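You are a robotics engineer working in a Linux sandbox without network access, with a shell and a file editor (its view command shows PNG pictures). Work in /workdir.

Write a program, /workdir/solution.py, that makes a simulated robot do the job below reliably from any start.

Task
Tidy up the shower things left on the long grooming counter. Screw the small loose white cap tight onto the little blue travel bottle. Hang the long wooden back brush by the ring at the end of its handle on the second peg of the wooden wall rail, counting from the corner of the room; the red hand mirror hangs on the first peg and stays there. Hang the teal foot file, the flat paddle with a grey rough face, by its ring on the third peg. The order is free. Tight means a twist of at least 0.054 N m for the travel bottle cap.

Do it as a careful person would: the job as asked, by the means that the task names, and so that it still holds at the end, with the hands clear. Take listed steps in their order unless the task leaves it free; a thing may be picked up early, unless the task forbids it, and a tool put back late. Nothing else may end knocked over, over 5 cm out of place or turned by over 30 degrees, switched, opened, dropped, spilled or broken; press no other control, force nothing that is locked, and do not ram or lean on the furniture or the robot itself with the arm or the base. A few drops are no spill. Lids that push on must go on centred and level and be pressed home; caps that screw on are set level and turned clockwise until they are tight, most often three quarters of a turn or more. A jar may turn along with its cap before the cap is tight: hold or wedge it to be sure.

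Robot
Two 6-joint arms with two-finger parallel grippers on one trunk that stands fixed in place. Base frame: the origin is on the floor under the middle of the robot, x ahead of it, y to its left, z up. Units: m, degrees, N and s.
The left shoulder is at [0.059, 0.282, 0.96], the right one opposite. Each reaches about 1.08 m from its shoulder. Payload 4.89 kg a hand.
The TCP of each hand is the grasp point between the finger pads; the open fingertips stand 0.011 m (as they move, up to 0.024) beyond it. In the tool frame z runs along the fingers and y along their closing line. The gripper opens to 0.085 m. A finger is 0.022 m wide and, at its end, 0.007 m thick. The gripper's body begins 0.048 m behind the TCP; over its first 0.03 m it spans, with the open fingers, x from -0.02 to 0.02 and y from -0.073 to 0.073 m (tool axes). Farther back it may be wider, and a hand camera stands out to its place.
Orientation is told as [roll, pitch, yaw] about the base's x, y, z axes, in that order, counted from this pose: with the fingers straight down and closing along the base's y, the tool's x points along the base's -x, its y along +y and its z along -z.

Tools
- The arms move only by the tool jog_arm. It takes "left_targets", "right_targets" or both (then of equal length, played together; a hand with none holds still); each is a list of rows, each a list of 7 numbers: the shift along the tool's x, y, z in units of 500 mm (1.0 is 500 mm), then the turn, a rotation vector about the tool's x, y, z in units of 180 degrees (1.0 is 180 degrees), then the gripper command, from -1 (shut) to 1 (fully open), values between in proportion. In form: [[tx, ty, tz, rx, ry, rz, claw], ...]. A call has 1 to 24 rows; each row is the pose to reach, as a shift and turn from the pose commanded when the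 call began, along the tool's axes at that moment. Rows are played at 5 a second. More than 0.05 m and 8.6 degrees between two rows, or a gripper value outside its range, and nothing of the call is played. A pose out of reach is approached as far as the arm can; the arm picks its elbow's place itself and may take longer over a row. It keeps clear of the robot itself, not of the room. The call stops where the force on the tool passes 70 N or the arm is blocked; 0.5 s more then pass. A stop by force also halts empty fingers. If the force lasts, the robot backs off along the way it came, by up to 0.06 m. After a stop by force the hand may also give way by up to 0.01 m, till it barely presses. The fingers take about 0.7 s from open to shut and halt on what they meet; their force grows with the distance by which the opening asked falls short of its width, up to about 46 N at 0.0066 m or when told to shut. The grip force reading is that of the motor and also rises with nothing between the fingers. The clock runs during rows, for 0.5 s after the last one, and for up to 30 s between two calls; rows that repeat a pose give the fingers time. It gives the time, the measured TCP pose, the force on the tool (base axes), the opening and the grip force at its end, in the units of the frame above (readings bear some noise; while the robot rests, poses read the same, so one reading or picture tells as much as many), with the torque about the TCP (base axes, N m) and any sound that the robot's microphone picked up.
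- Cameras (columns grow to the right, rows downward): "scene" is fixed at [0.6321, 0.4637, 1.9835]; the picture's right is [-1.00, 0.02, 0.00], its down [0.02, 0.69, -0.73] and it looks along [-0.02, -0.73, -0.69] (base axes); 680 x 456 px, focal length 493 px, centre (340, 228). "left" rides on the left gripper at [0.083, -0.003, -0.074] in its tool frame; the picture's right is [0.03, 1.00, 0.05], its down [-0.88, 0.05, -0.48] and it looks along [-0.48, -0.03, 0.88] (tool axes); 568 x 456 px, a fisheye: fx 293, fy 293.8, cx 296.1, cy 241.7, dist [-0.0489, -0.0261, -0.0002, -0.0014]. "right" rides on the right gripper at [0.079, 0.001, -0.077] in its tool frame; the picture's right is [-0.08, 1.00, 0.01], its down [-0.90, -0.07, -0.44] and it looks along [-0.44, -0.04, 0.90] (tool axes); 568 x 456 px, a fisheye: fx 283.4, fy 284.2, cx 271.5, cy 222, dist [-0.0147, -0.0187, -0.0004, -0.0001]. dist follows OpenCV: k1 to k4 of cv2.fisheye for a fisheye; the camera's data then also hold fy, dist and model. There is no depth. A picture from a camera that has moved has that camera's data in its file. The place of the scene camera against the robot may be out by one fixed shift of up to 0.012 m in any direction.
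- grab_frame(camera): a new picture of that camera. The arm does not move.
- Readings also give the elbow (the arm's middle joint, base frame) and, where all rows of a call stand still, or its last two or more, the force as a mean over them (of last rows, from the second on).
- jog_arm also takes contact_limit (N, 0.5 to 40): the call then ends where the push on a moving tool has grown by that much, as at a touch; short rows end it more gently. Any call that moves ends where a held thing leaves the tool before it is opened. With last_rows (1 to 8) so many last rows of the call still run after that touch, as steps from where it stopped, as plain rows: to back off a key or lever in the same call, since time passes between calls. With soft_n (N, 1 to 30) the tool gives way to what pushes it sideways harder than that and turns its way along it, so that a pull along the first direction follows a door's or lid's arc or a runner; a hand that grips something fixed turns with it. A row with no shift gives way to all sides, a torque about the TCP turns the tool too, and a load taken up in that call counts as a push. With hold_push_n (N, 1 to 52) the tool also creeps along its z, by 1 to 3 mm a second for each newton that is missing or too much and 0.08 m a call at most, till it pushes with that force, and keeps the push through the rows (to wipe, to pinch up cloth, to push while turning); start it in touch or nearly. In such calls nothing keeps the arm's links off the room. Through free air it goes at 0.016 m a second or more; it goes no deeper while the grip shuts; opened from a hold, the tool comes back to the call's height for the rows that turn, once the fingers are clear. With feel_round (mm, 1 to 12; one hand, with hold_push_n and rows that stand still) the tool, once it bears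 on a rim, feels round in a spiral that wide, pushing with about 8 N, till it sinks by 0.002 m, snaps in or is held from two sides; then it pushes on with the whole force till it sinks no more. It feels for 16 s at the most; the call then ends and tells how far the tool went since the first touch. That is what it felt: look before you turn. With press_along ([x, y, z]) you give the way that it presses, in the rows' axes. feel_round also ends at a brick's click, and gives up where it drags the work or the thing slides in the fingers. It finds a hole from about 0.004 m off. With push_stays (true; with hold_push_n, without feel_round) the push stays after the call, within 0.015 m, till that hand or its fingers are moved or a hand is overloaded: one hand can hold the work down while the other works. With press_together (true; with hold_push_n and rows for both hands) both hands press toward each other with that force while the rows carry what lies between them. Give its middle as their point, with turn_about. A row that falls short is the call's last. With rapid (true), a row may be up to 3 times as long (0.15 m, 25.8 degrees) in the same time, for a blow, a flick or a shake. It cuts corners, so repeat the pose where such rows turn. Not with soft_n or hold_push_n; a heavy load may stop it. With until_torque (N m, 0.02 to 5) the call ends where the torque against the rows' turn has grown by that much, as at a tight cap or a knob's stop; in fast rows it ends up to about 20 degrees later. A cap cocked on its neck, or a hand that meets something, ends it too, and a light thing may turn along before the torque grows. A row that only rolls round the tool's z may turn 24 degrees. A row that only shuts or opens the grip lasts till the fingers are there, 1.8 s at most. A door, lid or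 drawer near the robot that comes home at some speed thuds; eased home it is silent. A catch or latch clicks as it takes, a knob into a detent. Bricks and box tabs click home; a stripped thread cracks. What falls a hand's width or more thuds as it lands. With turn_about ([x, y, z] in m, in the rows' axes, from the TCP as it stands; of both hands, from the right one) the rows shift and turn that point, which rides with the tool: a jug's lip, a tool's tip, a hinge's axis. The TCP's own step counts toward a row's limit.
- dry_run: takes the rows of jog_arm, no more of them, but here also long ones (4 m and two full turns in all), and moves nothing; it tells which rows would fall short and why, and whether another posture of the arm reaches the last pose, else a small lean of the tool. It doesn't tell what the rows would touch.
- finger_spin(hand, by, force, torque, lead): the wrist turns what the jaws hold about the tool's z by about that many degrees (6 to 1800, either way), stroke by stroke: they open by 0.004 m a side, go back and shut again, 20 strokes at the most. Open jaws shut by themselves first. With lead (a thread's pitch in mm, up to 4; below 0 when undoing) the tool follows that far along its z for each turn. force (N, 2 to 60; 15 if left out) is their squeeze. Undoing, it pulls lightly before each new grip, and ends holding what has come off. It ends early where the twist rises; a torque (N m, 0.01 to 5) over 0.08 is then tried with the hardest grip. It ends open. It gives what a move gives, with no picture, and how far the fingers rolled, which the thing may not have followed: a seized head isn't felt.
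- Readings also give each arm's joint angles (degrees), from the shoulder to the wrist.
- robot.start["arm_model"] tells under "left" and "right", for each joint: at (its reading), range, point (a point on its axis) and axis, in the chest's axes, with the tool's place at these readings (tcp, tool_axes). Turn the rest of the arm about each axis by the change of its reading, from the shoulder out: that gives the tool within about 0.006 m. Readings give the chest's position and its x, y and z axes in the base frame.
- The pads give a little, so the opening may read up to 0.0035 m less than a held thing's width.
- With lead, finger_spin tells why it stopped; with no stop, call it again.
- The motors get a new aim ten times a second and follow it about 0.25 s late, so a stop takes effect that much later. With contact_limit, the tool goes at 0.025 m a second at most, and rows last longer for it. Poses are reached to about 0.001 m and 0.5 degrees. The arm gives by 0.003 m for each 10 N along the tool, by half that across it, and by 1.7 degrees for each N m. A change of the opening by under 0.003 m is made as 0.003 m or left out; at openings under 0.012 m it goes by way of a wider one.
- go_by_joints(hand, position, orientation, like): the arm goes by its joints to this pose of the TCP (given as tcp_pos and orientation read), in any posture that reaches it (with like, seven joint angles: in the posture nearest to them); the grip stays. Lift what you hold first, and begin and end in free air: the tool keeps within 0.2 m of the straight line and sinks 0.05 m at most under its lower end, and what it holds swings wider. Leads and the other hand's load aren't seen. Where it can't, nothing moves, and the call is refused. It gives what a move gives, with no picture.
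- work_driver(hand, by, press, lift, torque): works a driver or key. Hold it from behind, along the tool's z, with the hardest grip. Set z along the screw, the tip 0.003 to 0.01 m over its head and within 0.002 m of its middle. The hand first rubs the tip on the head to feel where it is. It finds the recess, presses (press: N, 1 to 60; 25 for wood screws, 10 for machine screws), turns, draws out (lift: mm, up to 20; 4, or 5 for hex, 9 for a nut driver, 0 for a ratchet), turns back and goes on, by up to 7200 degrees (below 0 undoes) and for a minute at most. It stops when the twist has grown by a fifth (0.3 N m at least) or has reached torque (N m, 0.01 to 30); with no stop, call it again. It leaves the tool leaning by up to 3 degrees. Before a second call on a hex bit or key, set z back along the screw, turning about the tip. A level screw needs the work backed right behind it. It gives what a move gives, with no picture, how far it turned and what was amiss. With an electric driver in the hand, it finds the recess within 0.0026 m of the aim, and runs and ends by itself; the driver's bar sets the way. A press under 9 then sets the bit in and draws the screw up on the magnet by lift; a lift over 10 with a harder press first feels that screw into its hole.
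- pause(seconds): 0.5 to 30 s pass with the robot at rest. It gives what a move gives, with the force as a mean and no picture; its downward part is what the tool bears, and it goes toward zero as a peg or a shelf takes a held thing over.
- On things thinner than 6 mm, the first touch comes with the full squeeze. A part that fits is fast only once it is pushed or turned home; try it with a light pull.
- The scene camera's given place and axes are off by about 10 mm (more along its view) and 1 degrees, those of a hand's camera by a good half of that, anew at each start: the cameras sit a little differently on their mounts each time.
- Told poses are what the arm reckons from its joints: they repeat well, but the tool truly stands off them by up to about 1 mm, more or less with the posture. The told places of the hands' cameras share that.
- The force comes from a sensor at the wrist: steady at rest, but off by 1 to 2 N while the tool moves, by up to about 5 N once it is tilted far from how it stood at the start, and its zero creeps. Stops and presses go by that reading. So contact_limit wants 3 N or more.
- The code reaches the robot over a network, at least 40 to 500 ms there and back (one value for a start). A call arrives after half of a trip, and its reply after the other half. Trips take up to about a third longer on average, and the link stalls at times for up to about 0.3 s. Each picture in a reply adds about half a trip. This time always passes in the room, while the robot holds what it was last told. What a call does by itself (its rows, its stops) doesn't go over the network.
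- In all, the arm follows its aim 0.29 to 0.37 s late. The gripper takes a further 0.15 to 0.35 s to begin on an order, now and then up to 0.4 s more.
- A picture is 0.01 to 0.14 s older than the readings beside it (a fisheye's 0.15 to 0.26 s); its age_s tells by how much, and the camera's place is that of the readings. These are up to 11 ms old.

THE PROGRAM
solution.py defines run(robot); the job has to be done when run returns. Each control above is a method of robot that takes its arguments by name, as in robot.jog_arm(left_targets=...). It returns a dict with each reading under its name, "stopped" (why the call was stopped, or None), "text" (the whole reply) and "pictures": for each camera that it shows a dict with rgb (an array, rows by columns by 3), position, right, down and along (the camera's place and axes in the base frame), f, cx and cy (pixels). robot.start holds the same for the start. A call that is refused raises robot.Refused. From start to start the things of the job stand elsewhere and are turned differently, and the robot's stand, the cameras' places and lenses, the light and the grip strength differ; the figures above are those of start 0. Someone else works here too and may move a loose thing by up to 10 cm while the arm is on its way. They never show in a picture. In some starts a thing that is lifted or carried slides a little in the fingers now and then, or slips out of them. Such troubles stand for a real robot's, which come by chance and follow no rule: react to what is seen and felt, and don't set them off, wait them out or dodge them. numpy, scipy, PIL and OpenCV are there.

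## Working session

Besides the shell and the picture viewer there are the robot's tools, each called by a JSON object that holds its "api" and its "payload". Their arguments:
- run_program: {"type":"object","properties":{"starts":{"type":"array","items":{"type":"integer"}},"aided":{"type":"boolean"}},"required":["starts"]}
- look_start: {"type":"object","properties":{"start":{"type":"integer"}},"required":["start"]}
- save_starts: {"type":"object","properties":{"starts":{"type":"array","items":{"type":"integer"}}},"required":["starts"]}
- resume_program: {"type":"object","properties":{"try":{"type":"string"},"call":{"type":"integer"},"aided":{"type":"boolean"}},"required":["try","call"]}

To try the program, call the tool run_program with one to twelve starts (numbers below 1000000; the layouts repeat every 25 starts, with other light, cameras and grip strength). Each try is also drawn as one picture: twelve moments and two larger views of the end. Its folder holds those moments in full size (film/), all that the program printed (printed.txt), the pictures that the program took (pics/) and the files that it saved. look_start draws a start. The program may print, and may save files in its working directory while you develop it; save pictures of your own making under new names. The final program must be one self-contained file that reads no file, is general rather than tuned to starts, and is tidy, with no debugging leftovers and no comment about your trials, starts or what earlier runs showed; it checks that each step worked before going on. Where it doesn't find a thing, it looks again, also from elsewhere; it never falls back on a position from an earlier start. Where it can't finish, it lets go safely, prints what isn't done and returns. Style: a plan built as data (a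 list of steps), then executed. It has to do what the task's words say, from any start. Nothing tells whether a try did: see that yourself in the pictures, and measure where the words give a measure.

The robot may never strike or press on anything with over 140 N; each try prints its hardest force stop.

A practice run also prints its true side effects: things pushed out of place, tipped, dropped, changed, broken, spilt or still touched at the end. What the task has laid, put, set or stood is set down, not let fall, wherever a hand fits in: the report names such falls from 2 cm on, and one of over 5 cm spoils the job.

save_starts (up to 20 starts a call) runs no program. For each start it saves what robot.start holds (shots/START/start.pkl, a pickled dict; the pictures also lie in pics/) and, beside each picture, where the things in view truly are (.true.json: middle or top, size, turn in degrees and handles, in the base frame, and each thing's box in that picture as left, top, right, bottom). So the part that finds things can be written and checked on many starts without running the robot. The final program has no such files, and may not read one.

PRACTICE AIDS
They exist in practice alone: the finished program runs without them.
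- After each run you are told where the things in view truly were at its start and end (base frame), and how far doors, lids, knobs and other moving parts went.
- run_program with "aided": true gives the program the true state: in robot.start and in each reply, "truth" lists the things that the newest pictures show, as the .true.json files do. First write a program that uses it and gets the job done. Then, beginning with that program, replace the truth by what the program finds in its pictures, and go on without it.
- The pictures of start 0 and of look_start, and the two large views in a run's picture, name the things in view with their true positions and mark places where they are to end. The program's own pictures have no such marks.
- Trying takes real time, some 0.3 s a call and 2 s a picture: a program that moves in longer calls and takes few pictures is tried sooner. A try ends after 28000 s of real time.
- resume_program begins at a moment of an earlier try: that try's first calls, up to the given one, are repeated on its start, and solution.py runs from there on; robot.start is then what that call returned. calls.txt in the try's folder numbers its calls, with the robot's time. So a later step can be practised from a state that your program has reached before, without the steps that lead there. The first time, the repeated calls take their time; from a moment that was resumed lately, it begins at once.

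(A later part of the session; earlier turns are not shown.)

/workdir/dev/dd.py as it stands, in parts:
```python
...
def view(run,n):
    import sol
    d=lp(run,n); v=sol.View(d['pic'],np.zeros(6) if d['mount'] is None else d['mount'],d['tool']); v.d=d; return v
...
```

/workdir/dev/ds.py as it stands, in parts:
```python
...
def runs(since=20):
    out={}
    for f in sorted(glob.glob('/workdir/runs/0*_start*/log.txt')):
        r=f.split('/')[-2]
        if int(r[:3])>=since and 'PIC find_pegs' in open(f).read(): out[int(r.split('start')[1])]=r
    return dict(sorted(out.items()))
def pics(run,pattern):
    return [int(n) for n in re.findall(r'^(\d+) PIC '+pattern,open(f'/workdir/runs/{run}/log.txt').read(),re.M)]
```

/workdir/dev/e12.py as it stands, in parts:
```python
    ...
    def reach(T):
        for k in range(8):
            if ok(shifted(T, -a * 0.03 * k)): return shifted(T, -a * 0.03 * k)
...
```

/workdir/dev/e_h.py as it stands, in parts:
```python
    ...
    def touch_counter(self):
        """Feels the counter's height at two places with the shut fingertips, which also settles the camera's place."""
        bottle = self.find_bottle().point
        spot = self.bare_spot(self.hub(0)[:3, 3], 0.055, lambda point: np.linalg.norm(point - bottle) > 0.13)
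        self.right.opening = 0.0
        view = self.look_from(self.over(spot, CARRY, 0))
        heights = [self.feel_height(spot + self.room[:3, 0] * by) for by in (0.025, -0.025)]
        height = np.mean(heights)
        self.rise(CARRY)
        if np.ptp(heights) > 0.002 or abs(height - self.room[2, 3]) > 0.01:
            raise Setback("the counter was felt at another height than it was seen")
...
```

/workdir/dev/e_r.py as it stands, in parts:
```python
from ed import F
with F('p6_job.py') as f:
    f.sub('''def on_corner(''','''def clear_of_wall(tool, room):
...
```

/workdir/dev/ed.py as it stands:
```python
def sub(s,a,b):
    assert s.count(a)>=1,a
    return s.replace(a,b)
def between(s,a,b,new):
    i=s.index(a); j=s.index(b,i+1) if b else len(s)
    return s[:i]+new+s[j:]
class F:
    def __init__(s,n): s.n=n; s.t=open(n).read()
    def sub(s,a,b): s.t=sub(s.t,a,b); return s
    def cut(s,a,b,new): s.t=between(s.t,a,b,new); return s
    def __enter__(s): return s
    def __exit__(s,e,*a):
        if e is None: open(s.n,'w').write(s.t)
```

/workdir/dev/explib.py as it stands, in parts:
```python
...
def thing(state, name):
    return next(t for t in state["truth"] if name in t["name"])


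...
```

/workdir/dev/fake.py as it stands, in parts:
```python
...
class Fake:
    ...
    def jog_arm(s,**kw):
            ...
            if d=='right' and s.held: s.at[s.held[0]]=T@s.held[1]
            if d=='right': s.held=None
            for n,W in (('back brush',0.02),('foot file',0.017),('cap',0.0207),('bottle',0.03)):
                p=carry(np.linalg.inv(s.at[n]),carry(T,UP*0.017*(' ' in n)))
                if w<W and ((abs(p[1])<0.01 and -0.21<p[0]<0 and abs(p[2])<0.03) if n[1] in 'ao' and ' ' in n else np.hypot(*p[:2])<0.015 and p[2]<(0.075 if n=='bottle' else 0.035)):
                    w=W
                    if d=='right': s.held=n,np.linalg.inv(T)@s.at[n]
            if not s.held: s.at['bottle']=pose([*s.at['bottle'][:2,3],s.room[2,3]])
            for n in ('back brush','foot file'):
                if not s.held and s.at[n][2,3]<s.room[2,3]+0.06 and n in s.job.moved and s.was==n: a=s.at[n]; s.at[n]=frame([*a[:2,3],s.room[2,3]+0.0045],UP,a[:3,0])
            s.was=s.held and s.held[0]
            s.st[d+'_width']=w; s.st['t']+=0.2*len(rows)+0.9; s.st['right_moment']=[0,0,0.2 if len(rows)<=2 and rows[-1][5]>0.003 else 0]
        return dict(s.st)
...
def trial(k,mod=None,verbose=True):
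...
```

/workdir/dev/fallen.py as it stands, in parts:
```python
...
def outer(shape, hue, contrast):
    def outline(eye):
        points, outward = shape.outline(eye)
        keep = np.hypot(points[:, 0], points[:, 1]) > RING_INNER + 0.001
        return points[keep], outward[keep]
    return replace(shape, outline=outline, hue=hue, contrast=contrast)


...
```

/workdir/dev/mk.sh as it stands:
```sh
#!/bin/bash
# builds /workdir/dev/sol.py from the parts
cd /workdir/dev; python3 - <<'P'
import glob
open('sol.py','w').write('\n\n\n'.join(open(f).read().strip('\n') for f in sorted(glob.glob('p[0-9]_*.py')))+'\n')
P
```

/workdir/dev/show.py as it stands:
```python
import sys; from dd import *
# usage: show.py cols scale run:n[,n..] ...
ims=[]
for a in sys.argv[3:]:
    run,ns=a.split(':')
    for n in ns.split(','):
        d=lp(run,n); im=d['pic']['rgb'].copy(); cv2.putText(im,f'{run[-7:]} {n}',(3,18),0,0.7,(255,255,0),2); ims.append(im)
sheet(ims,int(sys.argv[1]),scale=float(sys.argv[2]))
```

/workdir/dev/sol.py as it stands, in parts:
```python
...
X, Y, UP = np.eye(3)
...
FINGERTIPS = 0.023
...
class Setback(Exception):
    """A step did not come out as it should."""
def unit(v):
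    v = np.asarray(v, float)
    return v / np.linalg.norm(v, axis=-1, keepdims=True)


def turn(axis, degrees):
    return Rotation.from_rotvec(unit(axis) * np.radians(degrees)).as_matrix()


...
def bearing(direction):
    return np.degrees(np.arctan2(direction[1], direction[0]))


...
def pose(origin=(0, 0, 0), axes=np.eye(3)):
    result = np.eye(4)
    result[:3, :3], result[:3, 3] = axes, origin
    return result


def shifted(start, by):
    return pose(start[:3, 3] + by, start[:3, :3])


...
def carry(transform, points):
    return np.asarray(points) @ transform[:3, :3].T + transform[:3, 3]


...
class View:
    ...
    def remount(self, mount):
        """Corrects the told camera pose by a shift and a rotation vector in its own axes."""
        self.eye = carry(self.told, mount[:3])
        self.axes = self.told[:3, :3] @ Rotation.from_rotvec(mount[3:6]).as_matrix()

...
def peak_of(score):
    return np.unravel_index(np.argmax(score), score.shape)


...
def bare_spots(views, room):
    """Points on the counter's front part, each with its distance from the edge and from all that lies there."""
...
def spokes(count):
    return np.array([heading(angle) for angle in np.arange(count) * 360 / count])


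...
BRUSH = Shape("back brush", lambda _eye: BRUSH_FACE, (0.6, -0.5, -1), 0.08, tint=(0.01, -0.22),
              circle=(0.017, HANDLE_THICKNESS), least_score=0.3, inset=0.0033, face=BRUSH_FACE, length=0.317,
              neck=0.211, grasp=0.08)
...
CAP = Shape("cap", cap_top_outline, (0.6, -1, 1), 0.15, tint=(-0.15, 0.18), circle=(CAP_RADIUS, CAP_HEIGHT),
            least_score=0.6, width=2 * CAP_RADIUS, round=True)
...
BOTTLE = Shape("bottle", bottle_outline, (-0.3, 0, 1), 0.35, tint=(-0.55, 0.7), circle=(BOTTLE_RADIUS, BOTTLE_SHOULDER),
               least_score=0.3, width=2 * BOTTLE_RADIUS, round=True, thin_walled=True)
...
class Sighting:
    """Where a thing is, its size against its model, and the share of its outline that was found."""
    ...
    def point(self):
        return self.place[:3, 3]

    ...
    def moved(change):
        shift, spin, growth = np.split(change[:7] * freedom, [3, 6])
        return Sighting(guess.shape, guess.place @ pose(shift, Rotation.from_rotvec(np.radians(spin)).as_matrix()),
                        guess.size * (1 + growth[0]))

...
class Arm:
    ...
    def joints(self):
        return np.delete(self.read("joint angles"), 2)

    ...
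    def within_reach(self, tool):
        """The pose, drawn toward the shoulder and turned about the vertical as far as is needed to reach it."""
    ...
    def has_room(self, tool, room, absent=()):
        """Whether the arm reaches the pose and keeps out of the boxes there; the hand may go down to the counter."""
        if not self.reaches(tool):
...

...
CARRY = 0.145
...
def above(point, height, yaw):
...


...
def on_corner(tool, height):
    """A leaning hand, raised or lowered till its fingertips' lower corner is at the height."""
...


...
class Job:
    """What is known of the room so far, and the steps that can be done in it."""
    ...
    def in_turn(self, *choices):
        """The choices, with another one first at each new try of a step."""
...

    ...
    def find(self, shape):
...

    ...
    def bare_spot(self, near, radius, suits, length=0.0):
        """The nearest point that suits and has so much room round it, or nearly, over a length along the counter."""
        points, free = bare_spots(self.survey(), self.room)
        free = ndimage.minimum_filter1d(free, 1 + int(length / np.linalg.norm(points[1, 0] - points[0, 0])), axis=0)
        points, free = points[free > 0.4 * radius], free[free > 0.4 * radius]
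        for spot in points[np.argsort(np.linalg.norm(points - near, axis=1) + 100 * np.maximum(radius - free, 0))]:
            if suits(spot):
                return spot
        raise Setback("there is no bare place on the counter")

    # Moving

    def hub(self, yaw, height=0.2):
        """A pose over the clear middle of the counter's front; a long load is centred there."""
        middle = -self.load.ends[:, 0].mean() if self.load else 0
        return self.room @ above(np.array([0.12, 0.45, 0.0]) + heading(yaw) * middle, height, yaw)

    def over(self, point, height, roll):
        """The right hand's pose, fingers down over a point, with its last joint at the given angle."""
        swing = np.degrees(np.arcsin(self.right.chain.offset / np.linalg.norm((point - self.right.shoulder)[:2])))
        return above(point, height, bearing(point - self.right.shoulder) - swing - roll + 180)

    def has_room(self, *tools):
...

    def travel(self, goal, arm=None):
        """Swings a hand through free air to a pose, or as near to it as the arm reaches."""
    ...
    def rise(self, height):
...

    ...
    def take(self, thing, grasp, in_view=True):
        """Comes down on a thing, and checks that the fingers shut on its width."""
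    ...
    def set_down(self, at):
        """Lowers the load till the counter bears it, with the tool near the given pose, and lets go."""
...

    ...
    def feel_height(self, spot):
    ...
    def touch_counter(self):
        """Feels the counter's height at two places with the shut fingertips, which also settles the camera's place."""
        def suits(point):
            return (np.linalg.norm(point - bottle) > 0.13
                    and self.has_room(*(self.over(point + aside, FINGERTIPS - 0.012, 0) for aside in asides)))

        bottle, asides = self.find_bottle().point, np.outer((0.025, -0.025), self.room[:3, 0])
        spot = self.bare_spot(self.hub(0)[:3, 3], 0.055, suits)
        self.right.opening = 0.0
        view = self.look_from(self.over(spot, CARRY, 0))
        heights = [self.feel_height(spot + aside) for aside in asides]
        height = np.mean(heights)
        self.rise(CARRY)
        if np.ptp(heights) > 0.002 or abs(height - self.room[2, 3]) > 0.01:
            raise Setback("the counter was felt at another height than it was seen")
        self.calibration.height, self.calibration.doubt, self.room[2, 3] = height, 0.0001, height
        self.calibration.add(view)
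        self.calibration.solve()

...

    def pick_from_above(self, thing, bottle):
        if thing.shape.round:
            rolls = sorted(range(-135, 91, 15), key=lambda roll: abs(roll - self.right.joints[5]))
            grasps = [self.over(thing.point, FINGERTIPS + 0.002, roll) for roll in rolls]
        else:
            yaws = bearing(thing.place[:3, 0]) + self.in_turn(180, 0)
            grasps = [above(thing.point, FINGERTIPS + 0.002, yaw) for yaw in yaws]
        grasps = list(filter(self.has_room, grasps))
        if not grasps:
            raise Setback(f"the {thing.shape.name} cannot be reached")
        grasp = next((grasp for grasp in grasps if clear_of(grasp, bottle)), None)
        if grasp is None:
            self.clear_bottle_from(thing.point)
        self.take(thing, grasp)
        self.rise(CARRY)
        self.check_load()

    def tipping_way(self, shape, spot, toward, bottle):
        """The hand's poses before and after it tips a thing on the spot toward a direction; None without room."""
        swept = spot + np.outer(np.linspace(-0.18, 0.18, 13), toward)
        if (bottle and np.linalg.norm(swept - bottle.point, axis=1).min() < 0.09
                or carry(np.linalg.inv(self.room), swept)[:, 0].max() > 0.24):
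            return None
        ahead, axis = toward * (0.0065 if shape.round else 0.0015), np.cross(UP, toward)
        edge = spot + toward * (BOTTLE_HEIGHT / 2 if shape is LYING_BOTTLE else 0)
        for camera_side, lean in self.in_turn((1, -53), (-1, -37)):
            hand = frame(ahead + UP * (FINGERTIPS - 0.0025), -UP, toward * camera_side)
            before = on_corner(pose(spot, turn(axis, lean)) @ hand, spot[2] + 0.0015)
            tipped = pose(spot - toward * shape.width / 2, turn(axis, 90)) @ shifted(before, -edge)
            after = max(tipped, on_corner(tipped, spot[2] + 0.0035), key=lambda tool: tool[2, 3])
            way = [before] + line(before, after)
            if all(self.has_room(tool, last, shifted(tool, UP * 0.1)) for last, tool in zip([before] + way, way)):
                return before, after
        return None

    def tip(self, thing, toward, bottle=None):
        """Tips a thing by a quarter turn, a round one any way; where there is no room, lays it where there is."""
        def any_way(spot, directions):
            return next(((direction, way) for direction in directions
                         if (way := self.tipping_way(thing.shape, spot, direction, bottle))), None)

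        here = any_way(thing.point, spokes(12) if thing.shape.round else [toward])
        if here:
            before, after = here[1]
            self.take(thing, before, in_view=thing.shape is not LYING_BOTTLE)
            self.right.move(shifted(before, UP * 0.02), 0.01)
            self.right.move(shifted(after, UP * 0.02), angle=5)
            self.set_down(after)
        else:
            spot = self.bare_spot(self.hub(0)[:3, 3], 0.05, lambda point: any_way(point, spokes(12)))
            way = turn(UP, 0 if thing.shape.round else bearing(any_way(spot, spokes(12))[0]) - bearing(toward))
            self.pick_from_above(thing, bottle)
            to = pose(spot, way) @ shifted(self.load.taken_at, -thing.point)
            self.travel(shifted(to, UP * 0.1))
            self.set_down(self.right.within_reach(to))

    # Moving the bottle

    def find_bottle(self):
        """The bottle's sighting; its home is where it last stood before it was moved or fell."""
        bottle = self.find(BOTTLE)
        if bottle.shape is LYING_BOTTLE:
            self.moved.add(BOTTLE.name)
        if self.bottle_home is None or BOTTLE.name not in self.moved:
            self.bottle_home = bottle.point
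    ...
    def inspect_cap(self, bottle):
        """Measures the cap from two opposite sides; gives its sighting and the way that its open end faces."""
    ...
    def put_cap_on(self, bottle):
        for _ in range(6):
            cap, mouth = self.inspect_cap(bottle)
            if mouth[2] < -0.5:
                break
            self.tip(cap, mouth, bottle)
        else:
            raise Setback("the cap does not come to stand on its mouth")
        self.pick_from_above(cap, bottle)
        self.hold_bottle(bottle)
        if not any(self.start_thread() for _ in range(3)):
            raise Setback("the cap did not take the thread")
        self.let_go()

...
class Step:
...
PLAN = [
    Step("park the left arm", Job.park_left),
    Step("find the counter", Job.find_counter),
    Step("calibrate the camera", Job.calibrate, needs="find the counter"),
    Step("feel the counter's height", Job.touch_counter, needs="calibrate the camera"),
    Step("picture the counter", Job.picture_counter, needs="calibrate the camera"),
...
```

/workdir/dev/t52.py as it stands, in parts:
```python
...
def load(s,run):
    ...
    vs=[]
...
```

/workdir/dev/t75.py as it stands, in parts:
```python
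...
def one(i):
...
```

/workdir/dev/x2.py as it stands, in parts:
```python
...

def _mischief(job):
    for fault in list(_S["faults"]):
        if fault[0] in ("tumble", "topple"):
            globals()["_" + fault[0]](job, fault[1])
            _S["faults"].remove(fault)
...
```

```bash
cd /workdir/dev; python3 - <<'E'
from ed import F
with F('p6_job.py') as f:
    f.cut('    def pick_from_above(self','        grasp = next((grasp for grasp in grasps if clear_of','''    def grasps_from_above(self, thing, lean=0):
        """The grasps of a small thing, down to the counter, that have room at this lean."""
        if thing.shape.round:
            rolls = sorted(range(-135, 91, 15), key=lambda roll: abs(roll - self.right.joints[5]))
            pads = [self.over(thing.point, 0, roll) for roll in rolls]
        else:
            pads = [above(thing.point, 0, yaw) for yaw in bearing(thing.place[:3, 0]) + self.in_turn(180, 0)]
        tools = pads @ pose(axes=turn(Y, lean)) @ pose(-UP * (FINGERTIPS - 0.003))
        return list(filter(self.has_room, (on_corner(tool, thing.point[2] + 0.002) for tool in tools)))

    def pick_from_above(self, thing, bottle):
        grasps = next(filter(None, (self.grasps_from_above(thing, lean) for lean in (0, 15, -15, 30, -30))), None)
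        if not grasps:
            raise Setback(f"the {thing.shape.name} cannot be reached")
''')
    f.sub('''    def tipping_way(self''','''    def lay_at(self, thing, spot, bottle, yaw=0):
        """Moves a small thing to the spot, turning it about the vertical."""
        self.pick_from_above(thing, bottle)
        to = pose(spot, turn(UP, yaw)) @ shifted(self.load.taken_at, -thing.point)
        self.travel(shifted(to, UP * 0.1))
        self.set_down(self.right.within_reach(to))

    def tipping_way(self''')
    f.cut('            way = turn(UP, 0 if thing.shape.round','    # Moving the bottle','''            yaw = 0 if thing.shape.round else bearing(any_way(spot, spokes(12))[0]) - bearing(toward)
            self.lay_at(thing, spot, bottle, yaw)

''')
    f.sub('''            if mouth[2] < -0.5:
                break
            self.tip(cap, mouth, bottle)
''','''            if mouth[2] > -0.5:
                self.tip(cap, mouth, bottle)
            elif not self.grasps_from_above(cap):
                self.lay_at(cap, self.handy_spot(bottle), bottle)
            else:
                break
''')
    f.sub('''        def suits(point):
            return (np.linalg.norm(point - bottle) > 0.13
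                    and self.has_room(*(self.over(point + aside, FINGERTIPS - 0.012, 0) for aside in asides)))

        bottle, asides = self.find_bottle().point, np.outer((0.025, -0.025), self.room[:3, 0])
        spot = self.bare_spot(self.hub(0)[:3, 3], 0.055, suits)
''','''        spot = self.handy_spot(self.find_bottle())
''')
    f.sub('[self.feel_height(spot + aside) for aside in asides]','[self.feel_height(spot + self.room[:3, 0] * by) for by in (0.025, -0.025)]')
    f.sub('''    # Moving

''','''    def handy_spot(self, bottle):
        """A bare place away from the bottle and well within reach."""
        def suits(spot):
            beyond = self.over(spot + self.room[:3, 0] * 0.025, FINGERTIPS + 0.035, 0)
            return np.linalg.norm(spot - bottle.point) > 0.13 and self.has_room(beyond)

        return self.bare_spot(self.hub(0)[:3, 3], 0.055, suits)

    # Moving

''')
E
./mk.sh; awk 'length>120' sol.py; python3 -m pyflakes sol.py 2>&1 | head; cat > t77.py <<'E'
import sys; sys.argv=['x','1','far']
import t75,fake,numpy as np
from sol import *
for i in (56,79): print(*t75.one(i))
for k in (5,8,12):
    def mod(F):
        p=F.at['cap'][:3,3]; root=np.array([0.06,-0.42,p[2]]); F.at['cap']=pose(root+unit(p-root)*0.96)
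    fake.trial(k,mod)
E
python3 t77.py | cut -c1-300; cat > t78.py <<'E'
# touch spot on recorded surveys
import pickle,numpy as np,dd,ds
from sol import *
st=pickle.load(open('/workdir/shots/0/start.pkl','rb')); P=pickle.load(open('small.pkl','rb'))
class R: start=st
by={s%25:r for s,r in ds.runs(27).items()}
for k,r in sorted(by.items()):
    vs=[dd.view(r,n) for n in ds.pics(r,'calibrate')[-4:]]; d=dd.lp(r,ds.pics(r,'touch_counter')[-1])
    j=Job(R); j.room=d['room']; [v.remount(d['mount']) for v in vs]; j.overview['front']=vs
    s=j.handy_spot(Sighting(BOTTLE,pose(carry(j.room,P[k,'oo bottle']*(1,1,0))))); pts,free=bare_spots(vs,j.room)
    print(k,(carry(np.linalg.inv(j.room),s)*1000).round()[:2],'free %.3f'%free[peak_of(-np.linalg.norm(pts-s,axis=2))],'before',(carry(np.linalg.inv(j.room),d['tool'][:3,3])*1000).round()[:2])
E
python3 t78.py
```

```text
python3.13: No module named pyflakes
56 5 0.7 0.52 8 peg 1.077 t 1528 0.005 0.038 ['0FAR[42.0, 0.0, 40.0]>[45.0, 8.0, 28.0] 0.8s 0.3s', '1[36.0, 8.0, 0.0]>[31.5, 8.0, 0.0] 0.5s 0.0s', 'screw the cap on: the cap is not where it was', 'Not done: screw the cap on']
79 1 0.71 0.54 7 peg 1.086 t 3036 0.002 0.164 ['hang the back brush: the peg is out of reach', '24[34.5, 8.0, 0.0]>[31.5, 8.0, 0.0] 0.5s 0.0s', 'screw the cap on: the cap is not where it was', 'Not done: hang the back brush, screw the cap on, see that the back brush still hangs']
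5 t 1531 390 q5 151 apart 0.33 [0.094, 0.046, 0.005, 0.178, 0.08, 0.019, 0.152, 0.178] ['0[34.5, 8.0, 8.0]>[36.0, 8.0, 0.0] 0.6s 0.0s', '1[30.0, 8.0, 0.0]>[25.5, 8.0, 0.0] 0.4s 0.0s', 'screw the cap on: the cap is not where it was', 'Not done: screw the cap on']
8 t 1526 390 q5 151 apart 0.28 [0.094, 0.038, 0.004, 0.167, 0.07, 0.015, 0.152, 0.18] ['0[33.0, 8.0, 4.0]>[34.5, 8.0, 0.0] 0.5s 0.0s', '1[33.0, 8.0, 0.0]>[30.0, 8.0, 0.0] 0.5s 0.0s', 'screw the cap on: the cap is not where it was', 'Not done: screw the cap on']
12 t 1536 390 q5 151 apart 0.33 [0.064, 0.048, -0.006, 0.163, 0.063, 0.008, 0.162, 0.193] ['0FAR[28.5, 8.0, 24.0]>[40.5, 4.0, 4.0] 0.5s 0.1s', '1[28.5, 8.0, 0.0]>[25.5, 8.0, 0.0] 0.3s 0.0s', 'screw the cap on: the cap is not where it was', 'Not done: screw the cap on']
0 [136. 458.] free 0.056 before [136. 458.]
1 [120. 450.] free 0.061 before [120. 450.]
2 [148. 466.] free 0.058 before [147. 466.]
3 [120. 450.] free 0.076 before [119. 450.]
4 [100. 450.] free 0.057 before [100. 450.]
5 [152. 466.] free 0.072 before [152. 466.]
6 [120. 450.] free 0.072 before [120. 450.]
7 [120. 450.] free 0.057 before [119. 450.]
8 [120. 450.] free 0.056 before [120. 450.]
9 [120. 450.] free 0.074 before [120. 450.]
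10 [268. 394.] free 0.056 before [268. 393.]
11 [120. 450.] free 0.082 before [120. 451.]
12 [120. 450.] free 0.068 before [120. 450.]
13 [120. 454.] free 0.057 before [120. 453.]
14 [272. 398.] free 0.057 before [272. 398.]
15 [ 60. 634.] free 0.060 before [ 52. 630.]
16 [120. 450.] free 0.061 before [120. 449.]
17 [128. 450.] free 0.058 before [128. 450.]
18 [120. 458.] free 0.056 before [120. 458.]
19 [120. 450.] free 0.076 before [120. 450.]
20 [160. 474.] free 0.056 before [160. 478.]
21 [ 96. 490.] free 0.057 before [ 96. 489.]
22 [172. 542.] free 0.056 before [171. 542.]
23 [120. 450.] free 0.091 before [120. 450.]
24 [192. 450.] free 0.057 before [192. 450.]
```

```bash
cd /workdir/dev; python3 - <<'E'
from ed import F
with F('p6_job.py') as f:
    f.sub('self.room[:3, 0] * 0.025, FINGERTIPS + 0.035, 0)','self.room[:3, 0] * 0.03, FINGERTIPS, 0)')
with F('fake.py') as f:
    f.sub("            for n in ('back brush','foot file'):\n                if not s.held","            if not s.held and s.at['cap'][2,3]<s.room[2,3]+0.03: s.at['cap']=pose([*s.at['cap'][:2,3],s.room[2,3]])\n            for n in ('back brush','foot file'):\n                if not s.held")
E
./mk.sh; python3 t77.py | cut -c1-300
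cat > x4.py <<'E'


# ---------------- development only: force the far grip, put the cap far away ----------------
_choose = Job.choose_grip
def _forced(job, shape, peg):
    _choose(job, shape, peg)
    if shape is BRUSH and peg[0, 3] > 0.995: job.peg_is_far = True
    if job.peg_is_far: print("far grip")
Job.choose_grip = _forced


def _mischief(job):
    if not 0.995 < job.pegs[2][0, 3] < 1.03:
        return
    bottle = job.find(BOTTLE); cap, _ = job.inspect_cap(bottle)
    root = np.array([*job.right.shoulder[:2], cap.point[2]])
    spot = job.bare_spot(cap.point, 0.03, lambda p: abs(np.linalg.norm(p - root) - 0.925) < 0.005 and np.linalg.norm(p - bottle.point) > 0.08)
    grasp = on_corner(job.over(cap.point, 0, 0) @ pose(axes=turn(Y, -20)) @ pose(-UP * 0.02), cap.point[2] + 0.002)
    job.take(cap, grasp); job.rise(CARRY)
    to = pose(spot, turn(UP, bearing(spot - root) - bearing(cap.point - root))) @ shifted(grasp, -cap.point)
    job.travel(shifted(to, UP * 0.1)); job.set_down(to); job.moved.discard(CAP.name); print("cap put far")
PLAN.insert(8, Step("mischief", _mischief, tries=3))
E
cat sol.py x4.py wrap.py > ../solution.py
```

```text
56 5 0.7 0.52 8 peg 1.077 t 438 0.007 0.038 ['0FAR[42.0, 0.0, 40.0]>[45.0, 8.0, 28.0] 1.0s 0.4s', '1[36.0, 8.0, 0.0]>[31.5, 8.0, 0.0] 0.5s 0.0s', 'All done.']
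79 1 0.71 0.54 7 peg 1.086 t 1948 0.002 0.164 ['hang the back brush: the peg is out of reach', '24[34.5, 8.0, 0.0]>[31.5, 8.0, 0.0] 0.5s 0.0s', 'Not done: hang the back brush, see that the back brush still hangs']
5 t 440 121 q5 151 apart 0.18 [0.059, 0.076, 0.005, 0.178, 0.08, 0.019, 0.152, 0.178] ['0[34.5, 8.0, 8.0]>[36.0, 8.0, 0.0] 0.6s 0.0s', '1[30.0, 8.0, 0.0]>[25.5, 8.0, 0.0] 0.4s 0.0s', 'All done.']
8 t 434 120 q5 151 apart 0.18 [0.073, 0.08, 0.007, 0.167, 0.07, 0.015, 0.152, 0.148] ['0[33.0, 8.0, 4.0]>[34.5, 8.0, 0.0] 0.5s 0.0s', '1[33.0, 8.0, 0.0]>[30.0, 8.0, 0.0] 0.5s 0.0s', 'All done.']
12 t 441 120 q5 151 apart 0.18 [0.05, 0.058, -0.006, 0.163, 0.063, 0.008, 0.162, 0.174] ['0FAR[28.5, 8.0, 24.0]>[40.5, 4.0, 4.0] 0.5s 0.1s', '1[28.5, 8.0, 0.0]>[25.5, 8.0, 0.0] 0.3s 0.0s', 'All done.']
```

{"api": "run_program", "payload": {"starts": [15,40,65,12,23,30,33,38,2], "aided": true}}

```text
start 15: the program ran to its end; ended at 448 s after 212 calls; force stops 0; side effects: none; picture: runs/034_start15/film.png
truly, at the start (base frame, m): travel shampoo bottle middle [0.797, -0.02, 0.899], turned 45.0 degrees; back brush middle [0.913, -0.197, 0.871], turned -88.0 degrees; second peg top [1.065, -0.467, 1.342], turned -176.0 degrees; pumice foot file middle [0.821, -0.227, 0.863], turned -100.0 degrees; third peg top [0.955, -0.475, 1.342], turned -176.0 degrees
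truly, at the end (base frame, m): travel shampoo bottle middle [0.796, -0.021, 0.899], turned 44.0 degrees; back brush middle [1.065, -0.458, 1.182], turned -11.0 degrees; second peg top [1.065, -0.467, 1.342], turned -176.0 degrees; pumice foot file middle [0.955, -0.474, 1.249], turned -20.0 degrees; third peg top [0.955, -0.475, 1.342], turned -176.0 degrees; hand mirror middle [1.174, -0.459, 1.245], turned 150.0 degrees; curling iron clamp middle [1.025, -0.318, 0.897], turned to -0.0 degrees (shut 0.0, open 22.0); curling iron switch middle [1.033, -0.429, 0.892], slid to 0.0 (shut 0.0, open 0.012); curling iron middle [1.026, -0.331, 0.874], turned -86.0 degrees; rechargeable battery middle [1.092, -0.261, 0.884], turned -41.0 degrees
truly, parts that move: curling iron clamp turns from 0 (shut) to 22 (open) degrees: -0 at the start, -0 to -0 on the way, -0 at the end; curling iron switch slides from 0 (shut) to 12 (open) mm: 0 at the start, 0 to 0 on the way, 0 at the end; counter right door turns from 0 (shut) to 95 (open) degrees: 16.3 at the start, 16.3 to 16.3 on the way, 16.3 at the end; battery tester test button slides from 0 (shut) to 3 (open) mm: -0 at the start, -0 to -0 on the way, -0 at the end; right counter top drawer slides from 0 (shut) to 504 (open) mm: 34.7 at the start, 34.7 to 34.7 on the way, 34.7 at the end; nail lamp start button slides from 0 (shut) to 3 (open) mm: -0 at the start, -0 to -0 on the way, -0 at the end; electric toothbrush power button slides from 0 (shut) to 3 (open) mm: -0 at the start, -0 to -0 on the way, -0 at the end
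far grip
All done.

start 40: the program ran to its end; ended at 478 s after 236 calls; force stops 0; side effects: none; picture: runs/034_start40/film.png
truly, at the start (base frame, m): travel shampoo bottle middle [0.797, -0.019, 0.899], turned 45.0 degrees; back brush middle [0.913, -0.196, 0.871], turned -87.0 degrees; second peg top [1.065, -0.466, 1.342], turned -176.0 degrees; pumice foot file middle [0.821, -0.227, 0.863], turned -100.0 degrees; third peg top [0.955, -0.474, 1.342], turned -176.0 degrees
truly, at the end (base frame, m): travel shampoo bottle middle [0.795, -0.021, 0.899], turned 44.0 degrees; back brush middle [1.065, -0.456, 1.182], turned 0.0 degrees; second peg top [1.065, -0.466, 1.342], turned -176.0 degrees; pumice foot file middle [0.955, -0.473, 1.249], turned 4.0 degrees; third peg top [0.955, -0.474, 1.342], turned -176.0 degrees; hand mirror middle [1.175, -0.459, 1.245], turned 150.0 degrees; curling iron clamp middle [1.025, -0.318, 0.897], turned to -0.0 degrees (shut 0.0, open 22.0); curling iron middle [1.026, -0.33, 0.874], turned -86.0 degrees; rechargeable battery middle [1.092, -0.261, 0.884], turned -41.0 degrees
truly, parts that move: curling iron clamp turns from 0 (shut) to 22 (open) degrees: -0 at the start, -0 to -0 on the way, -0 at the end; curling iron switch slides from 0 (shut) to 12 (open) mm: 0 at the start, 0 to 0 on the way, 0 at the end; battery tester test button slides from 0 (shut) to 3 (open) mm: -0 at the start, -0 to -0 on the way, -0 at the end; right counter top drawer slides from 0 (shut) to 504 (open) mm: 34.7 at the start, 34.7 to 34.7 on the way, 34.7 at the end; nail lamp start button slides from 0 (shut) to 3 (open) mm: -0 at the start, -0 to -0 on the way, -0 at the end; electric toothbrush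 power button slides from 0 (shut) to 3 (open) mm: -0 at the start, -0 to -0 on the way, -0 at the end
far grip
hang the back brush: the back brush is not where it was
far grip
All done.

start 65: the program crashed; ended at 38 s after 32 calls; force stops 0; side effects: none; picture: runs/034_start65/film.png
truly, at the start (base frame, m): travel shampoo bottle middle [0.797, -0.02, 0.899], turned 45.0 degrees; back brush middle [0.913, -0.197, 0.871], turned -88.0 degrees; second peg top [1.065, -0.467, 1.342], turned -176.0 degrees; pumice foot file middle [0.821, -0.227, 0.863], turned -100.0 degrees; third peg top [0.955, -0.475, 1.342], turned -176.0 degrees
truly, at the end (base frame, m): travel shampoo bottle middle [0.797, -0.02, 0.899], turned 45.0 degrees; back brush middle [0.913, -0.197, 0.871], turned -88.0 degrees; second peg top [1.065, -0.467, 1.342], turned -176.0 degrees; pumice foot file middle [0.821, -0.227, 0.863], turned -100.0 degrees; third peg top [0.955, -0.475, 1.342], turned -176.0 degrees
calibrate the camera: the right arm has no clear way
calibrate the camera: the right arm has no clear way
calibrate the camera: the right arm has no clear way
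calibrate the camera: the right arm has no clear way
calibrate the camera: the right arm has no clear way
calibrate the camera: the right arm has no clear way
calibrate the camera: the right arm has no clear way
calibrate the camera: the right arm has no clear way
calibrate the camera: the right arm has no clear way
calibrate the camera: the right arm has no clear way
calibrate the camera: the right arm has no clear way
calibrate the camera: the right arm has no clear way
calibrate the camera: the right arm has no clear way
calibrate the camera: the right arm has no clear way
calibrate the camera: the right arm has no clear way
calibrate the camera: the right arm has no clear way
calibrate the camera: the right arm has no clear way
calibrate the camera: the right arm has no clear way
calibrate the camera: the right arm has no clear way
calibrate the camera: the right arm has no clear way
calibrate the camera: the right arm has no clear way
calibrate the camera: the right arm has no clear way
calibrate the camera: the right arm has no clear way
calibrate the camera: the right arm has no clear way
Traceback (most recent call last):
  File "solution.py", line 1876, in run
    _run(P)
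    ~~~~^^^
  File "solution.py", line 1774, in run
    if ready and attempt(job, step.name, step.action, *step.arguments):
                 ~~~~~~~^^^^^^^^^^^^^^^^^^^^^^^^^^^^^^^^^^^^^^^^^^^^^^
  File "solution.py", line 1762, in attempt
    action(job, *arguments)
    ~~~~~~^^^^^^^^^^^^^^^^^
  File "solution.py", line 1792, in _mischief
    if not 0.995 < job.pegs[2][0, 3] < 1.03:
                   ~~~~~~~~^^^
TypeError: 'NoneType' object is not subscriptable

start 12: the program ran to its end; ended at 460 s after 237 calls; force stops 0; side effects: none; picture: runs/034_start12/film.png
truly, at the start (base frame, m): travel shampoo bottle middle [0.719, 0.081, 0.893], turned -80.0 degrees; back brush middle [0.888, -0.229, 0.865], turned -94.0 degrees; second peg top [1.044, -0.494, 1.336], turned -175.0 degrees; pumice foot file middle [0.774, -0.291, 0.857], turned -110.0 degrees; third peg top [0.934, -0.504, 1.336], turned -175.0 degrees
truly, at the end (base frame, m): travel shampoo bottle middle [0.72, 0.081, 0.893], turned -78.0 degrees; back brush middle [1.043, -0.483, 1.176], turned -166.0 degrees; second peg top [1.044, -0.494, 1.336], turned -175.0 degrees; pumice foot file middle [0.933, -0.5, 1.243], turned 165.0 degrees; third peg top [0.934, -0.504, 1.336], turned -175.0 degrees; hand mirror middle [1.153, -0.484, 1.239], turned 151.0 degrees; curling iron clamp middle [1.001, -0.346, 0.891], turned to -0.0 degrees (shut 0.0, open 22.0); curling iron switch middle [1.011, -0.456, 0.886], slid to 0.0 (shut 0.0, open 0.012); curling iron middle [1.003, -0.358, 0.868], turned -85.0 degrees
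truly, parts that move: curling iron clamp turns from 0 (shut) to 22 (open) degrees: -0 at the start, -0 to -0 on the way, -0 at the end; nail lamp start button slides from 0 (shut) to 3 (open) mm: -0 at the start, -0 to -0 on the way, -0 at the end; curling iron switch slides from 0 (shut) to 12 (open) mm: 0 at the start, 0 to 0 on the way, 0 at the end; right counter top drawer slides from 0 (shut) to 504 (open) mm: 0 at the start, 0 to 0 on the way, 0 at the end; battery tester test button slides from 0 (shut) to 3 (open) mm: -0 at the start, -0 to -0 on the way, -0 at the end; electric toothbrush power button slides from 0 (shut) to 3 (open) mm: -0 at the start, -0 to -0 on the way, -0 at the end; counter right door turns from 0 (shut) to 95 (open) degrees: 8 at the start, 8 to 8 on the way, 8 at the end
far grip
hang the foot file: the fingers met something beside the foot file
All done.

start 23: the program ran to its end; ended at 408 s after 213 calls; force stops 0; side effects: none; picture: runs/034_start23/film.png
truly, at the start (base frame, m): travel shampoo bottle middle [0.746, 0.02, 0.895], turned -49.0 degrees; back brush middle [0.909, -0.325, 0.867], turned -89.0 degrees; second peg top [1.043, -0.584, 1.338], turned -176.0 degrees; pumice foot file middle [0.782, -0.382, 0.859], turned -131.0 degrees; third peg top [0.933, -0.591, 1.338], turned -176.0 degrees
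truly, at the end (base frame, m): travel shampoo bottle middle [0.745, 0.016, 0.895], turned -49.0 degrees; back brush middle [1.042, -0.574, 1.178], turned -131.0 degrees; second peg top [1.043, -0.584, 1.338], turned -176.0 degrees; pumice foot file middle [0.933, -0.589, 1.245], turned 85.0 degrees; third peg top [0.933, -0.591, 1.338], turned -176.0 degrees; hand mirror middle [1.153, -0.577, 1.241], turned 150.0 degrees; curling iron clamp middle [1.004, -0.435, 0.893], turned to -0.0 degrees (shut 0.0, open 22.0); curling iron middle [1.005, -0.448, 0.87], turned -86.0 degrees
truly, parts that move: curling iron clamp turns from 0 (shut) to 22 (open) degrees: -0 at the start, -0 to -0 on the way, -0 at the end; battery tester test button slides from 0 (shut) to 3 (open) mm: -0 at the start, -0 to -0 on the way, -0 at the end; curling iron switch slides from 0 (shut) to 12 (open) mm: 0 at the start, 0 to 0 on the way, 0 at the end; right counter top drawer slides from 0 (shut) to 504 (open) mm: 0 at the start, 0 to 0 on the way, 0 at the end; nail lamp start button slides from 0 (shut) to 3 (open) mm: -0 at the start, -0 to -0 on the way, -0 at the end; electric toothbrush power button slides from 0 (shut) to 3 (open) mm: -0 at the start, -0 to -0 on the way, -0 at the end
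far grip
All done.

start 30: the program ran to its end; ended at 555 s after 307 calls; force stops 0; side effects: none; picture: runs/034_start30/film.png
truly, at the start (base frame, m): travel shampoo bottle middle [0.695, -0.186, 0.901], turned 20.0 degrees; back brush middle [0.88, -0.268, 0.873], turned -98.0 degrees; second peg top [1.024, -0.53, 1.344], turned -178.0 degrees; pumice foot file middle [0.75, -0.281, 0.865], turned -140.0 degrees; third peg top [0.914, -0.535, 1.344], turned -178.0 degrees
truly, at the end (base frame, m): travel shampoo bottle middle [0.694, -0.187, 0.901], turned 20.0 degrees; back brush middle [1.024, -0.523, 1.185], turned 3.0 degrees; second peg top [1.024, -0.53, 1.344], turned -178.0 degrees; pumice foot file middle [0.914, -0.527, 1.252], turned 78.0 degrees; third peg top [0.914, -0.535, 1.344], turned -178.0 degrees; hand mirror middle [1.134, -0.526, 1.247], turned 148.0 degrees; curling iron clamp middle [0.989, -0.381, 0.899], turned to -0.0 degrees (shut 0.0, open 22.0); travel bottle cap middle [0.694, -0.187, 0.938], turned 165.0 degrees; curling iron middle [0.989, -0.393, 0.876], turned -88.0 degrees
truly, parts that move: curling iron clamp turns from 0 (shut) to 22 (open) degrees: -0 at the start, -0 to -0 on the way, -0 at the end; curling iron switch slides from 0 (shut) to 12 (open) mm: 0 at the start, 0 to 0 on the way, 0 at the end; right counter top drawer slides from 0 (shut) to 504 (open) mm: 0 at the start, 0 to 0 on the way, 0 at the end; battery tester test button slides from 0 (shut) to 3 (open) mm: -0 at the start, -0 to -0 on the way, -0 at the end; nail lamp start button slides from 0 (shut) to 3 (open) mm: -0 at the start, -0 to -0 on the way, -0 at the end; electric toothbrush power button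 slides from 0 (shut) to 3 (open) mm: -0 at the start, -0 to -0 on the way, -0 at the end; sensor soap dispenser lid turns from 0 (shut) to 100 (open) degrees: -0 at the start, -0 to -0 on the way, -0 at the end
far grip
hang the back brush: stopped in row 7 (right hand): the held thing left the tool; the commanded pose is now the measured one
far grip
cap put far
All done.

start 33: the program ran to its end; ended at 513 s after 280 calls; force stops 0; side effects: none; picture: runs/034_start33/film.png
truly, at the start (base frame, m): travel shampoo bottle middle [0.652, 0.213, 0.902], turned 9.0 degrees; back brush middle [0.847, -0.149, 0.874], turned -94.0 degrees; second peg top [1.01, -0.4, 1.345], turned -173.0 degrees; pumice foot file middle [0.755, -0.162, 0.866], turned -76.0 degrees; third peg top [0.901, -0.413, 1.345], turned -173.0 degrees
truly, at the end (base frame, m): travel shampoo bottle middle [0.653, 0.212, 0.902], turned 8.0 degrees; back brush middle [1.008, -0.391, 1.185], turned -158.0 degrees; second peg top [1.01, -0.4, 1.345], turned -173.0 degrees; pumice foot file middle [0.899, -0.412, 1.252], turned -175.0 degrees; third peg top [0.901, -0.413, 1.345], turned -173.0 degrees; hand mirror middle [1.119, -0.387, 1.248], turned 153.0 degrees; curling iron clamp middle [0.963, -0.253, 0.9], turned to -0.0 degrees (shut 0.0, open 22.0); curling iron switch middle [0.976, -0.363, 0.895], slid to 0.0 (shut 0.0, open 0.012); curling iron middle [0.964, -0.266, 0.877], turned -83.0 degrees; travel bottle cap middle [0.653, 0.212, 0.94], turned 160.0 degrees
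truly, parts that move: curling iron clamp turns from 0 (shut) to 22 (open) degrees: -0 at the start, -0 to -0 on the way, -0 at the end; curling iron switch slides from 0 (shut) to 12 (open) mm: 0 at the start, 0 to 0 on the way, 0 at the end; right counter top drawer slides from 0 (shut) to 504 (open) mm: 73.9 at the start, 73.9 to 73.9 on the way, 73.9 at the end; battery tester test button slides from 0 (shut) to 3 (open) mm: -0 at the start, -0 to -0 on the way, -0 at the end; nail lamp start button slides from 0 (shut) to 3 (open) mm: -0 at the start, -0 to -0 on the way, -0 at the end; electric toothbrush power button slides from 0 (shut) to 3 (open) mm: -0 at the start, -0 to -0 on the way, -0 at the end
far grip
cap put far
All done.

start 38: the program ran to its end; ended at 580 s after 281 calls; force stops 0; side effects: none; picture: runs/034_start38/film.png
truly, at the start (base frame, m): travel shampoo bottle middle [0.85, -0.088, 0.897], turned -46.0 degrees; back brush middle [0.879, -0.38, 0.869], turned -95.0 degrees; second peg top [1.014, -0.645, 1.34], turned -177.0 degrees; pumice foot file middle [0.728, -0.415, 0.861], turned -60.0 degrees; third peg top [0.904, -0.649, 1.34], turned -177.0 degrees
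truly, at the end (base frame, m): travel shampoo bottle middle [0.851, -0.089, 0.897], turned -48.0 degrees; back brush middle [1.013, -0.633, 1.18], turned -175.0 degrees; second peg top [1.014, -0.645, 1.34], turned -177.0 degrees; pumice foot file middle [0.904, -0.646, 1.247], turned -177.0 degrees; third peg top [0.904, -0.649, 1.34], turned -177.0 degrees; hand mirror middle [1.124, -0.64, 1.243], turned 149.0 degrees; curling iron clamp middle [0.979, -0.495, 0.895], turned to -0.0 degrees (shut 0.0, open 22.0); curling iron middle [0.979, -0.507, 0.872], turned -87.0 degrees
truly, parts that move: curling iron clamp turns from 0 (shut) to 22 (open) degrees: -0 at the start, -0 to -0 on the way, -0 at the end; battery tester test button slides from 0 (shut) to 3 (open) mm: -0 at the start, -0 to -0 on the way, -0 at the end; curling iron switch slides from 0 (shut) to 12 (open) mm: 0 at the start, 0 to 0 on the way, 0 at the end; right counter top drawer slides from 0 (shut) to 504 (open) mm: 0 at the start, 0 to 0 on the way, 0 at the end; nail lamp start button slides from 0 (shut) to 3 (open) mm: -0 at the start, -0 to -0 on the way, -0 at the end; electric toothbrush power button slides from 0 (shut) to 3 (open) mm: -0 at the start, -0 to -0 on the way, -0 at the end; makeup mirror head turns from 0 (shut) to 30 (open) degrees: 0.1 at the start, 0.1 to 0.1 on the way, 0.1 at the end
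far grip
cap put far
All done.

start 2: the program ran to its end; ended at 383 s after 213 calls; force stops 0; side effects: none; picture: runs/034_start2/film.png
truly, at the start (base frame, m): travel shampoo bottle middle [0.409, -0.428, 0.908], turned 112.0 degrees; back brush middle [0.399, -0.705, 0.88], turned -143.0 degrees; second peg top [0.321, -0.991, 1.351], turned 140.0 degrees; pumice foot file middle [0.321, -0.645, 0.872], turned -143.0 degrees; third peg top [0.236, -0.921, 1.351], turned 140.0 degrees
truly, at the end (base frame, m): travel shampoo bottle middle [0.409, -0.428, 0.908], turned 111.0 degrees; back brush middle [0.317, -0.994, 1.191], turned 165.0 degrees; second peg top [0.321, -0.991, 1.351], turned 140.0 degrees; pumice foot file middle [0.236, -0.922, 1.258], turned -39.0 degrees; third peg top [0.236, -0.921, 1.351], turned 140.0 degrees; hand mirror middle [0.405, -1.062, 1.254], turned 106.0 degrees; curling iron clamp middle [0.395, -0.857, 0.906], turned to -0.0 degrees (shut 0.0, open 22.0); curling iron middle [0.387, -0.866, 0.883], turned -130.0 degrees
truly, parts that move: curling iron clamp turns from 0 (shut) to 22 (open) degrees: -0 at the start, -0 to -0 on the way, -0 at the end; curling iron switch slides from 0 (shut) to 12 (open) mm: 0 at the start, 0 to 0 on the way, 0 at the end; right counter top drawer slides from 0 (shut) to 504 (open) mm: 0 at the start, 0 to 0 on the way, 0 at the end; battery tester test button slides from 0 (shut) to 3 (open) mm: -0 at the start, -0 to -0 on the way, -0 at the end; nail lamp start button slides from 0 (shut) to 3 (open) mm: -0 at the start, -0 to -0 on the way, -0 at the end; electric toothbrush power button slides from 0 (shut) to 3 (open) mm: -0 at the start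, -0 to -0 on the way, -0 at the end
All done.
```

```bash
cd /workdir/dev; cp sol.py ../solution.py; cp sol.py bak/sol_034.py; head -16 ../runs/034_start65/log.txt | cut -c1-260; grep -h counter_height ../runs/034_start{15,40}/log.txt; sed -n 1,93p p3_room.py; python3 show.py 2 1.0 034_start65:5,8 034_start15:5,8
```

```text
1 3.4 park_left l  [415.7, 470.4, 1218.7] q6 0.3 F [-0.2, 0.1, 0.2] Mz 0.01 w 0.0504 0.1 
      TRUE oo bottle [797.0, -20.0, 899.0] (45.0, 0) in hand [-487.6, 215.4, 534.2]
      TRUE ack brush [913.0, -197.0, 871.0] (-88.0, 0) in hand [-603.9, 38.6, 562.2]
      TRUE foot file [821.0, -227.0, 863.0] (-100.0, 0) in hand [-512.0, 8.4, 570.2]
2 7.1 park_left l  [365.6, 189.2, 1344.1] q6 -0.4 F [2.1, 0.8, 3.1] Mz -0.33 w 0.0504 0.0 
3 9.1 park_left>change_posture l {'hand': 'left'} [511.6, 272.1, 1344.4] q6 0.0 F [3.9, -0.1, 2.9] Mz -0.33 w 0.0504 0.1 
5 PIC find_counter
6 11.8 find_counter r  [309.1, -84.4, 1433.1] q6 34.9 F [0.0, -0.3, -0.5] Mz -0.01 w 0.0852 0.1 
8 PIC find_counter
   = counter_height 0.8500000000000001
!!!! calibrate the camera: the right arm has no clear way
9 16.3 recover>let_go>grip r  [309.0, -84.6, 1433.1] q6 34.8 F [-0.5, 0.1, -0.6] Mz 0.0 w 0.0852 0.2 
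!!!! calibrate the camera: the right arm has no clear way
10 17.2 recover>let_go>grip r  [309.0, -84.6, 1433.1] q6 34.8 F [-0.3, 0.1, -0.4] Mz 0.0 w 0.0852 0.0 
!!!! calibrate the camera: the right arm has no clear way
11 18.1 recover>let_go>grip r  [309.0, -84.6, 1433.1] q6 34.8 F [-0.4, 0.0, -0.5] Mz 0.0 w 0.0852 0.1 
   = counter_height 0.8600000000000001
   = counter_height 0.8650000000000001
def counter_height(first, second):
    """The level at which most of two pictures from above agree."""
    rows, columns = first.open.shape
    pixels = np.dstack(np.meshgrid(np.arange(0, columns, 2.0), np.arange(0, rows, 2.0)))
    rays = first.rays(pixels)
    steep = rays[..., 2] < -0.55

    def grain(tones):
        return tones[..., LIGHT] - smooth(tones[..., LIGHT], 1.5)

    tones, seen = first.read(pixels)
    ours = grain(tones)
    heights = np.arange(0.70, 1.02, 0.005)
    likeness = []
    for height in heights:
        tones, also = second.sample(first.eye + rays * (height - first.eye[2]) / np.minimum(rays[..., 2:], -0.1))
        theirs = grain(tones)
        spread = np.sqrt(smooth(ours ** 2, 3) * smooth(theirs ** 2, 3)) + 1e-6
        likeness.append(smooth(ours * theirs, 3) / spread * (seen & also & steep))
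    votes = np.argmax(likeness, axis=0)[np.max(likeness, axis=0) > 0.6]
    return heights[1 + np.argmax(ndimage.gaussian_filter1d(np.bincount(votes, minlength=len(heights))[1:-1] * 1.0, 1))]


def find_room(views, height, yaws):
    """The room frame, from the corner where the counter meets the yellow wall and the white cabinet front."""
    cell, best = 0.005, (0.0, None)
    below = np.array([*views[0].eye[:2], height])
    for yaw in yaws:
        points = lattice(pose(below, turn(UP, yaw)), (-0.2, 1.1), (-0.9, 0.8), cell)
        front, wall = 0, 0
        for view in views:
            tones, seen = view.sample(points)
            tones = smooth(tones, 1)
            warm = tones[..., RED] - 0.5 * tones[..., BLUE]
            pink = tones[..., RED] + tones[..., BLUE]
            front += np.clip(np.roll(warm, -1, 1) - np.roll(warm, 2, 1), -0.1, 0.1) * seen
            wall += np.clip(np.roll(pink, -2, 0) - np.roll(pink, 2, 0), -0.2, 0.2) * seen
        front = ndimage.uniform_filter1d(front, 121, axis=0, origin=-60, mode="constant")
        wall = ndimage.uniform_filter1d(wall, 61, axis=1, origin=-30, mode="constant")
        score = np.maximum(front, 0) * np.maximum(wall, 0) / (0.02 * len(views) ** 2)
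        if score.max() > best[0]:
            best = score.max(), pose(points[peak_of(score)], turn(UP, yaw))
    if best[0] < 0.12:
        raise Setback("the counter's corner is not to be seen")
    return best[1] @ pose(X * 0.025)


class Calibration:
    """How the hand camera sits on its bracket, found from marks on the counter that several pictures share."""

    def __init__(self, room):
        self.room, self.height, self.doubt = room, room[2, 3], 0.03
        self.mount = np.zeros(6)
        self.views, self.marks, self.pairs = [], [], []

    def add(self, view):
        points = lattice(self.room, (0.02, 0.42), (0.1, 0.9), 0.001)
        tones, seen = view.sample(points)
        light = tones[..., LIGHT] - smooth(tones[..., LIGHT], 20)
        keys, prints = cv2.SIFT_create(2500, contrastThreshold=0.012).detectAndCompute(
            np.clip(140 + 200 * light, 0, 255).astype(np.uint8), seen.astype(np.uint8))
        if len(keys) < 20:
            return
        spots = points[0, 0] + (np.array([key.pt for key in keys]) - 0.25) * 0.001 @ self.room[:3, :2].T
        for other, (their_pixels, their_spots, their_prints) in zip(self.views, self.marks):
            same = [(a.queryIdx, a.trainIdx) for a, b in cv2.BFMatcher().knnMatch(prints, their_prints, k=2)
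                    if a.distance < 0.75 * b.distance
                    and np.linalg.norm(spots[a.queryIdx] - their_spots[a.trainIdx]) < 0.06]
            if len(same) > 10:
                ours, theirs = np.transpose(same)
                self.pairs.append((view, view.project(spots[ours]), other, their_pixels[theirs]))
        self.views.append(view)
        self.marks.append((view.project(spots), spots, prints))

    def _misses(self, guess):
        for view in self.views:
            view.remount(guess)
        return np.concatenate([other.project(view.at_height(ours, guess[6])) - theirs
                               for view, ours, other, theirs in self.pairs])

    def solve(self):
        if len(self.pairs) < 3:
            raise Setback("the pictures of the counter share too few marks")
        guess = np.append(self.mount, self.height)
        expected, doubt = np.append(np.zeros(6), self.height), np.append(np.full(6, 0.015), self.doubt)
        for scale in (10, 3, 1, 0.5):
            guess = least_squares(lambda g: np.append(tempered(self._misses(g) / scale), (g - expected) / doubt),
                                  guess, x_scale=0.01, ftol=1e-5).x
        if np.median(np.abs(self._misses(guess))) > 1.5:
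            raise Setback("the pictures of the counter do not agree")
        self.mount, self.height = guess[:6], guess[6]
```

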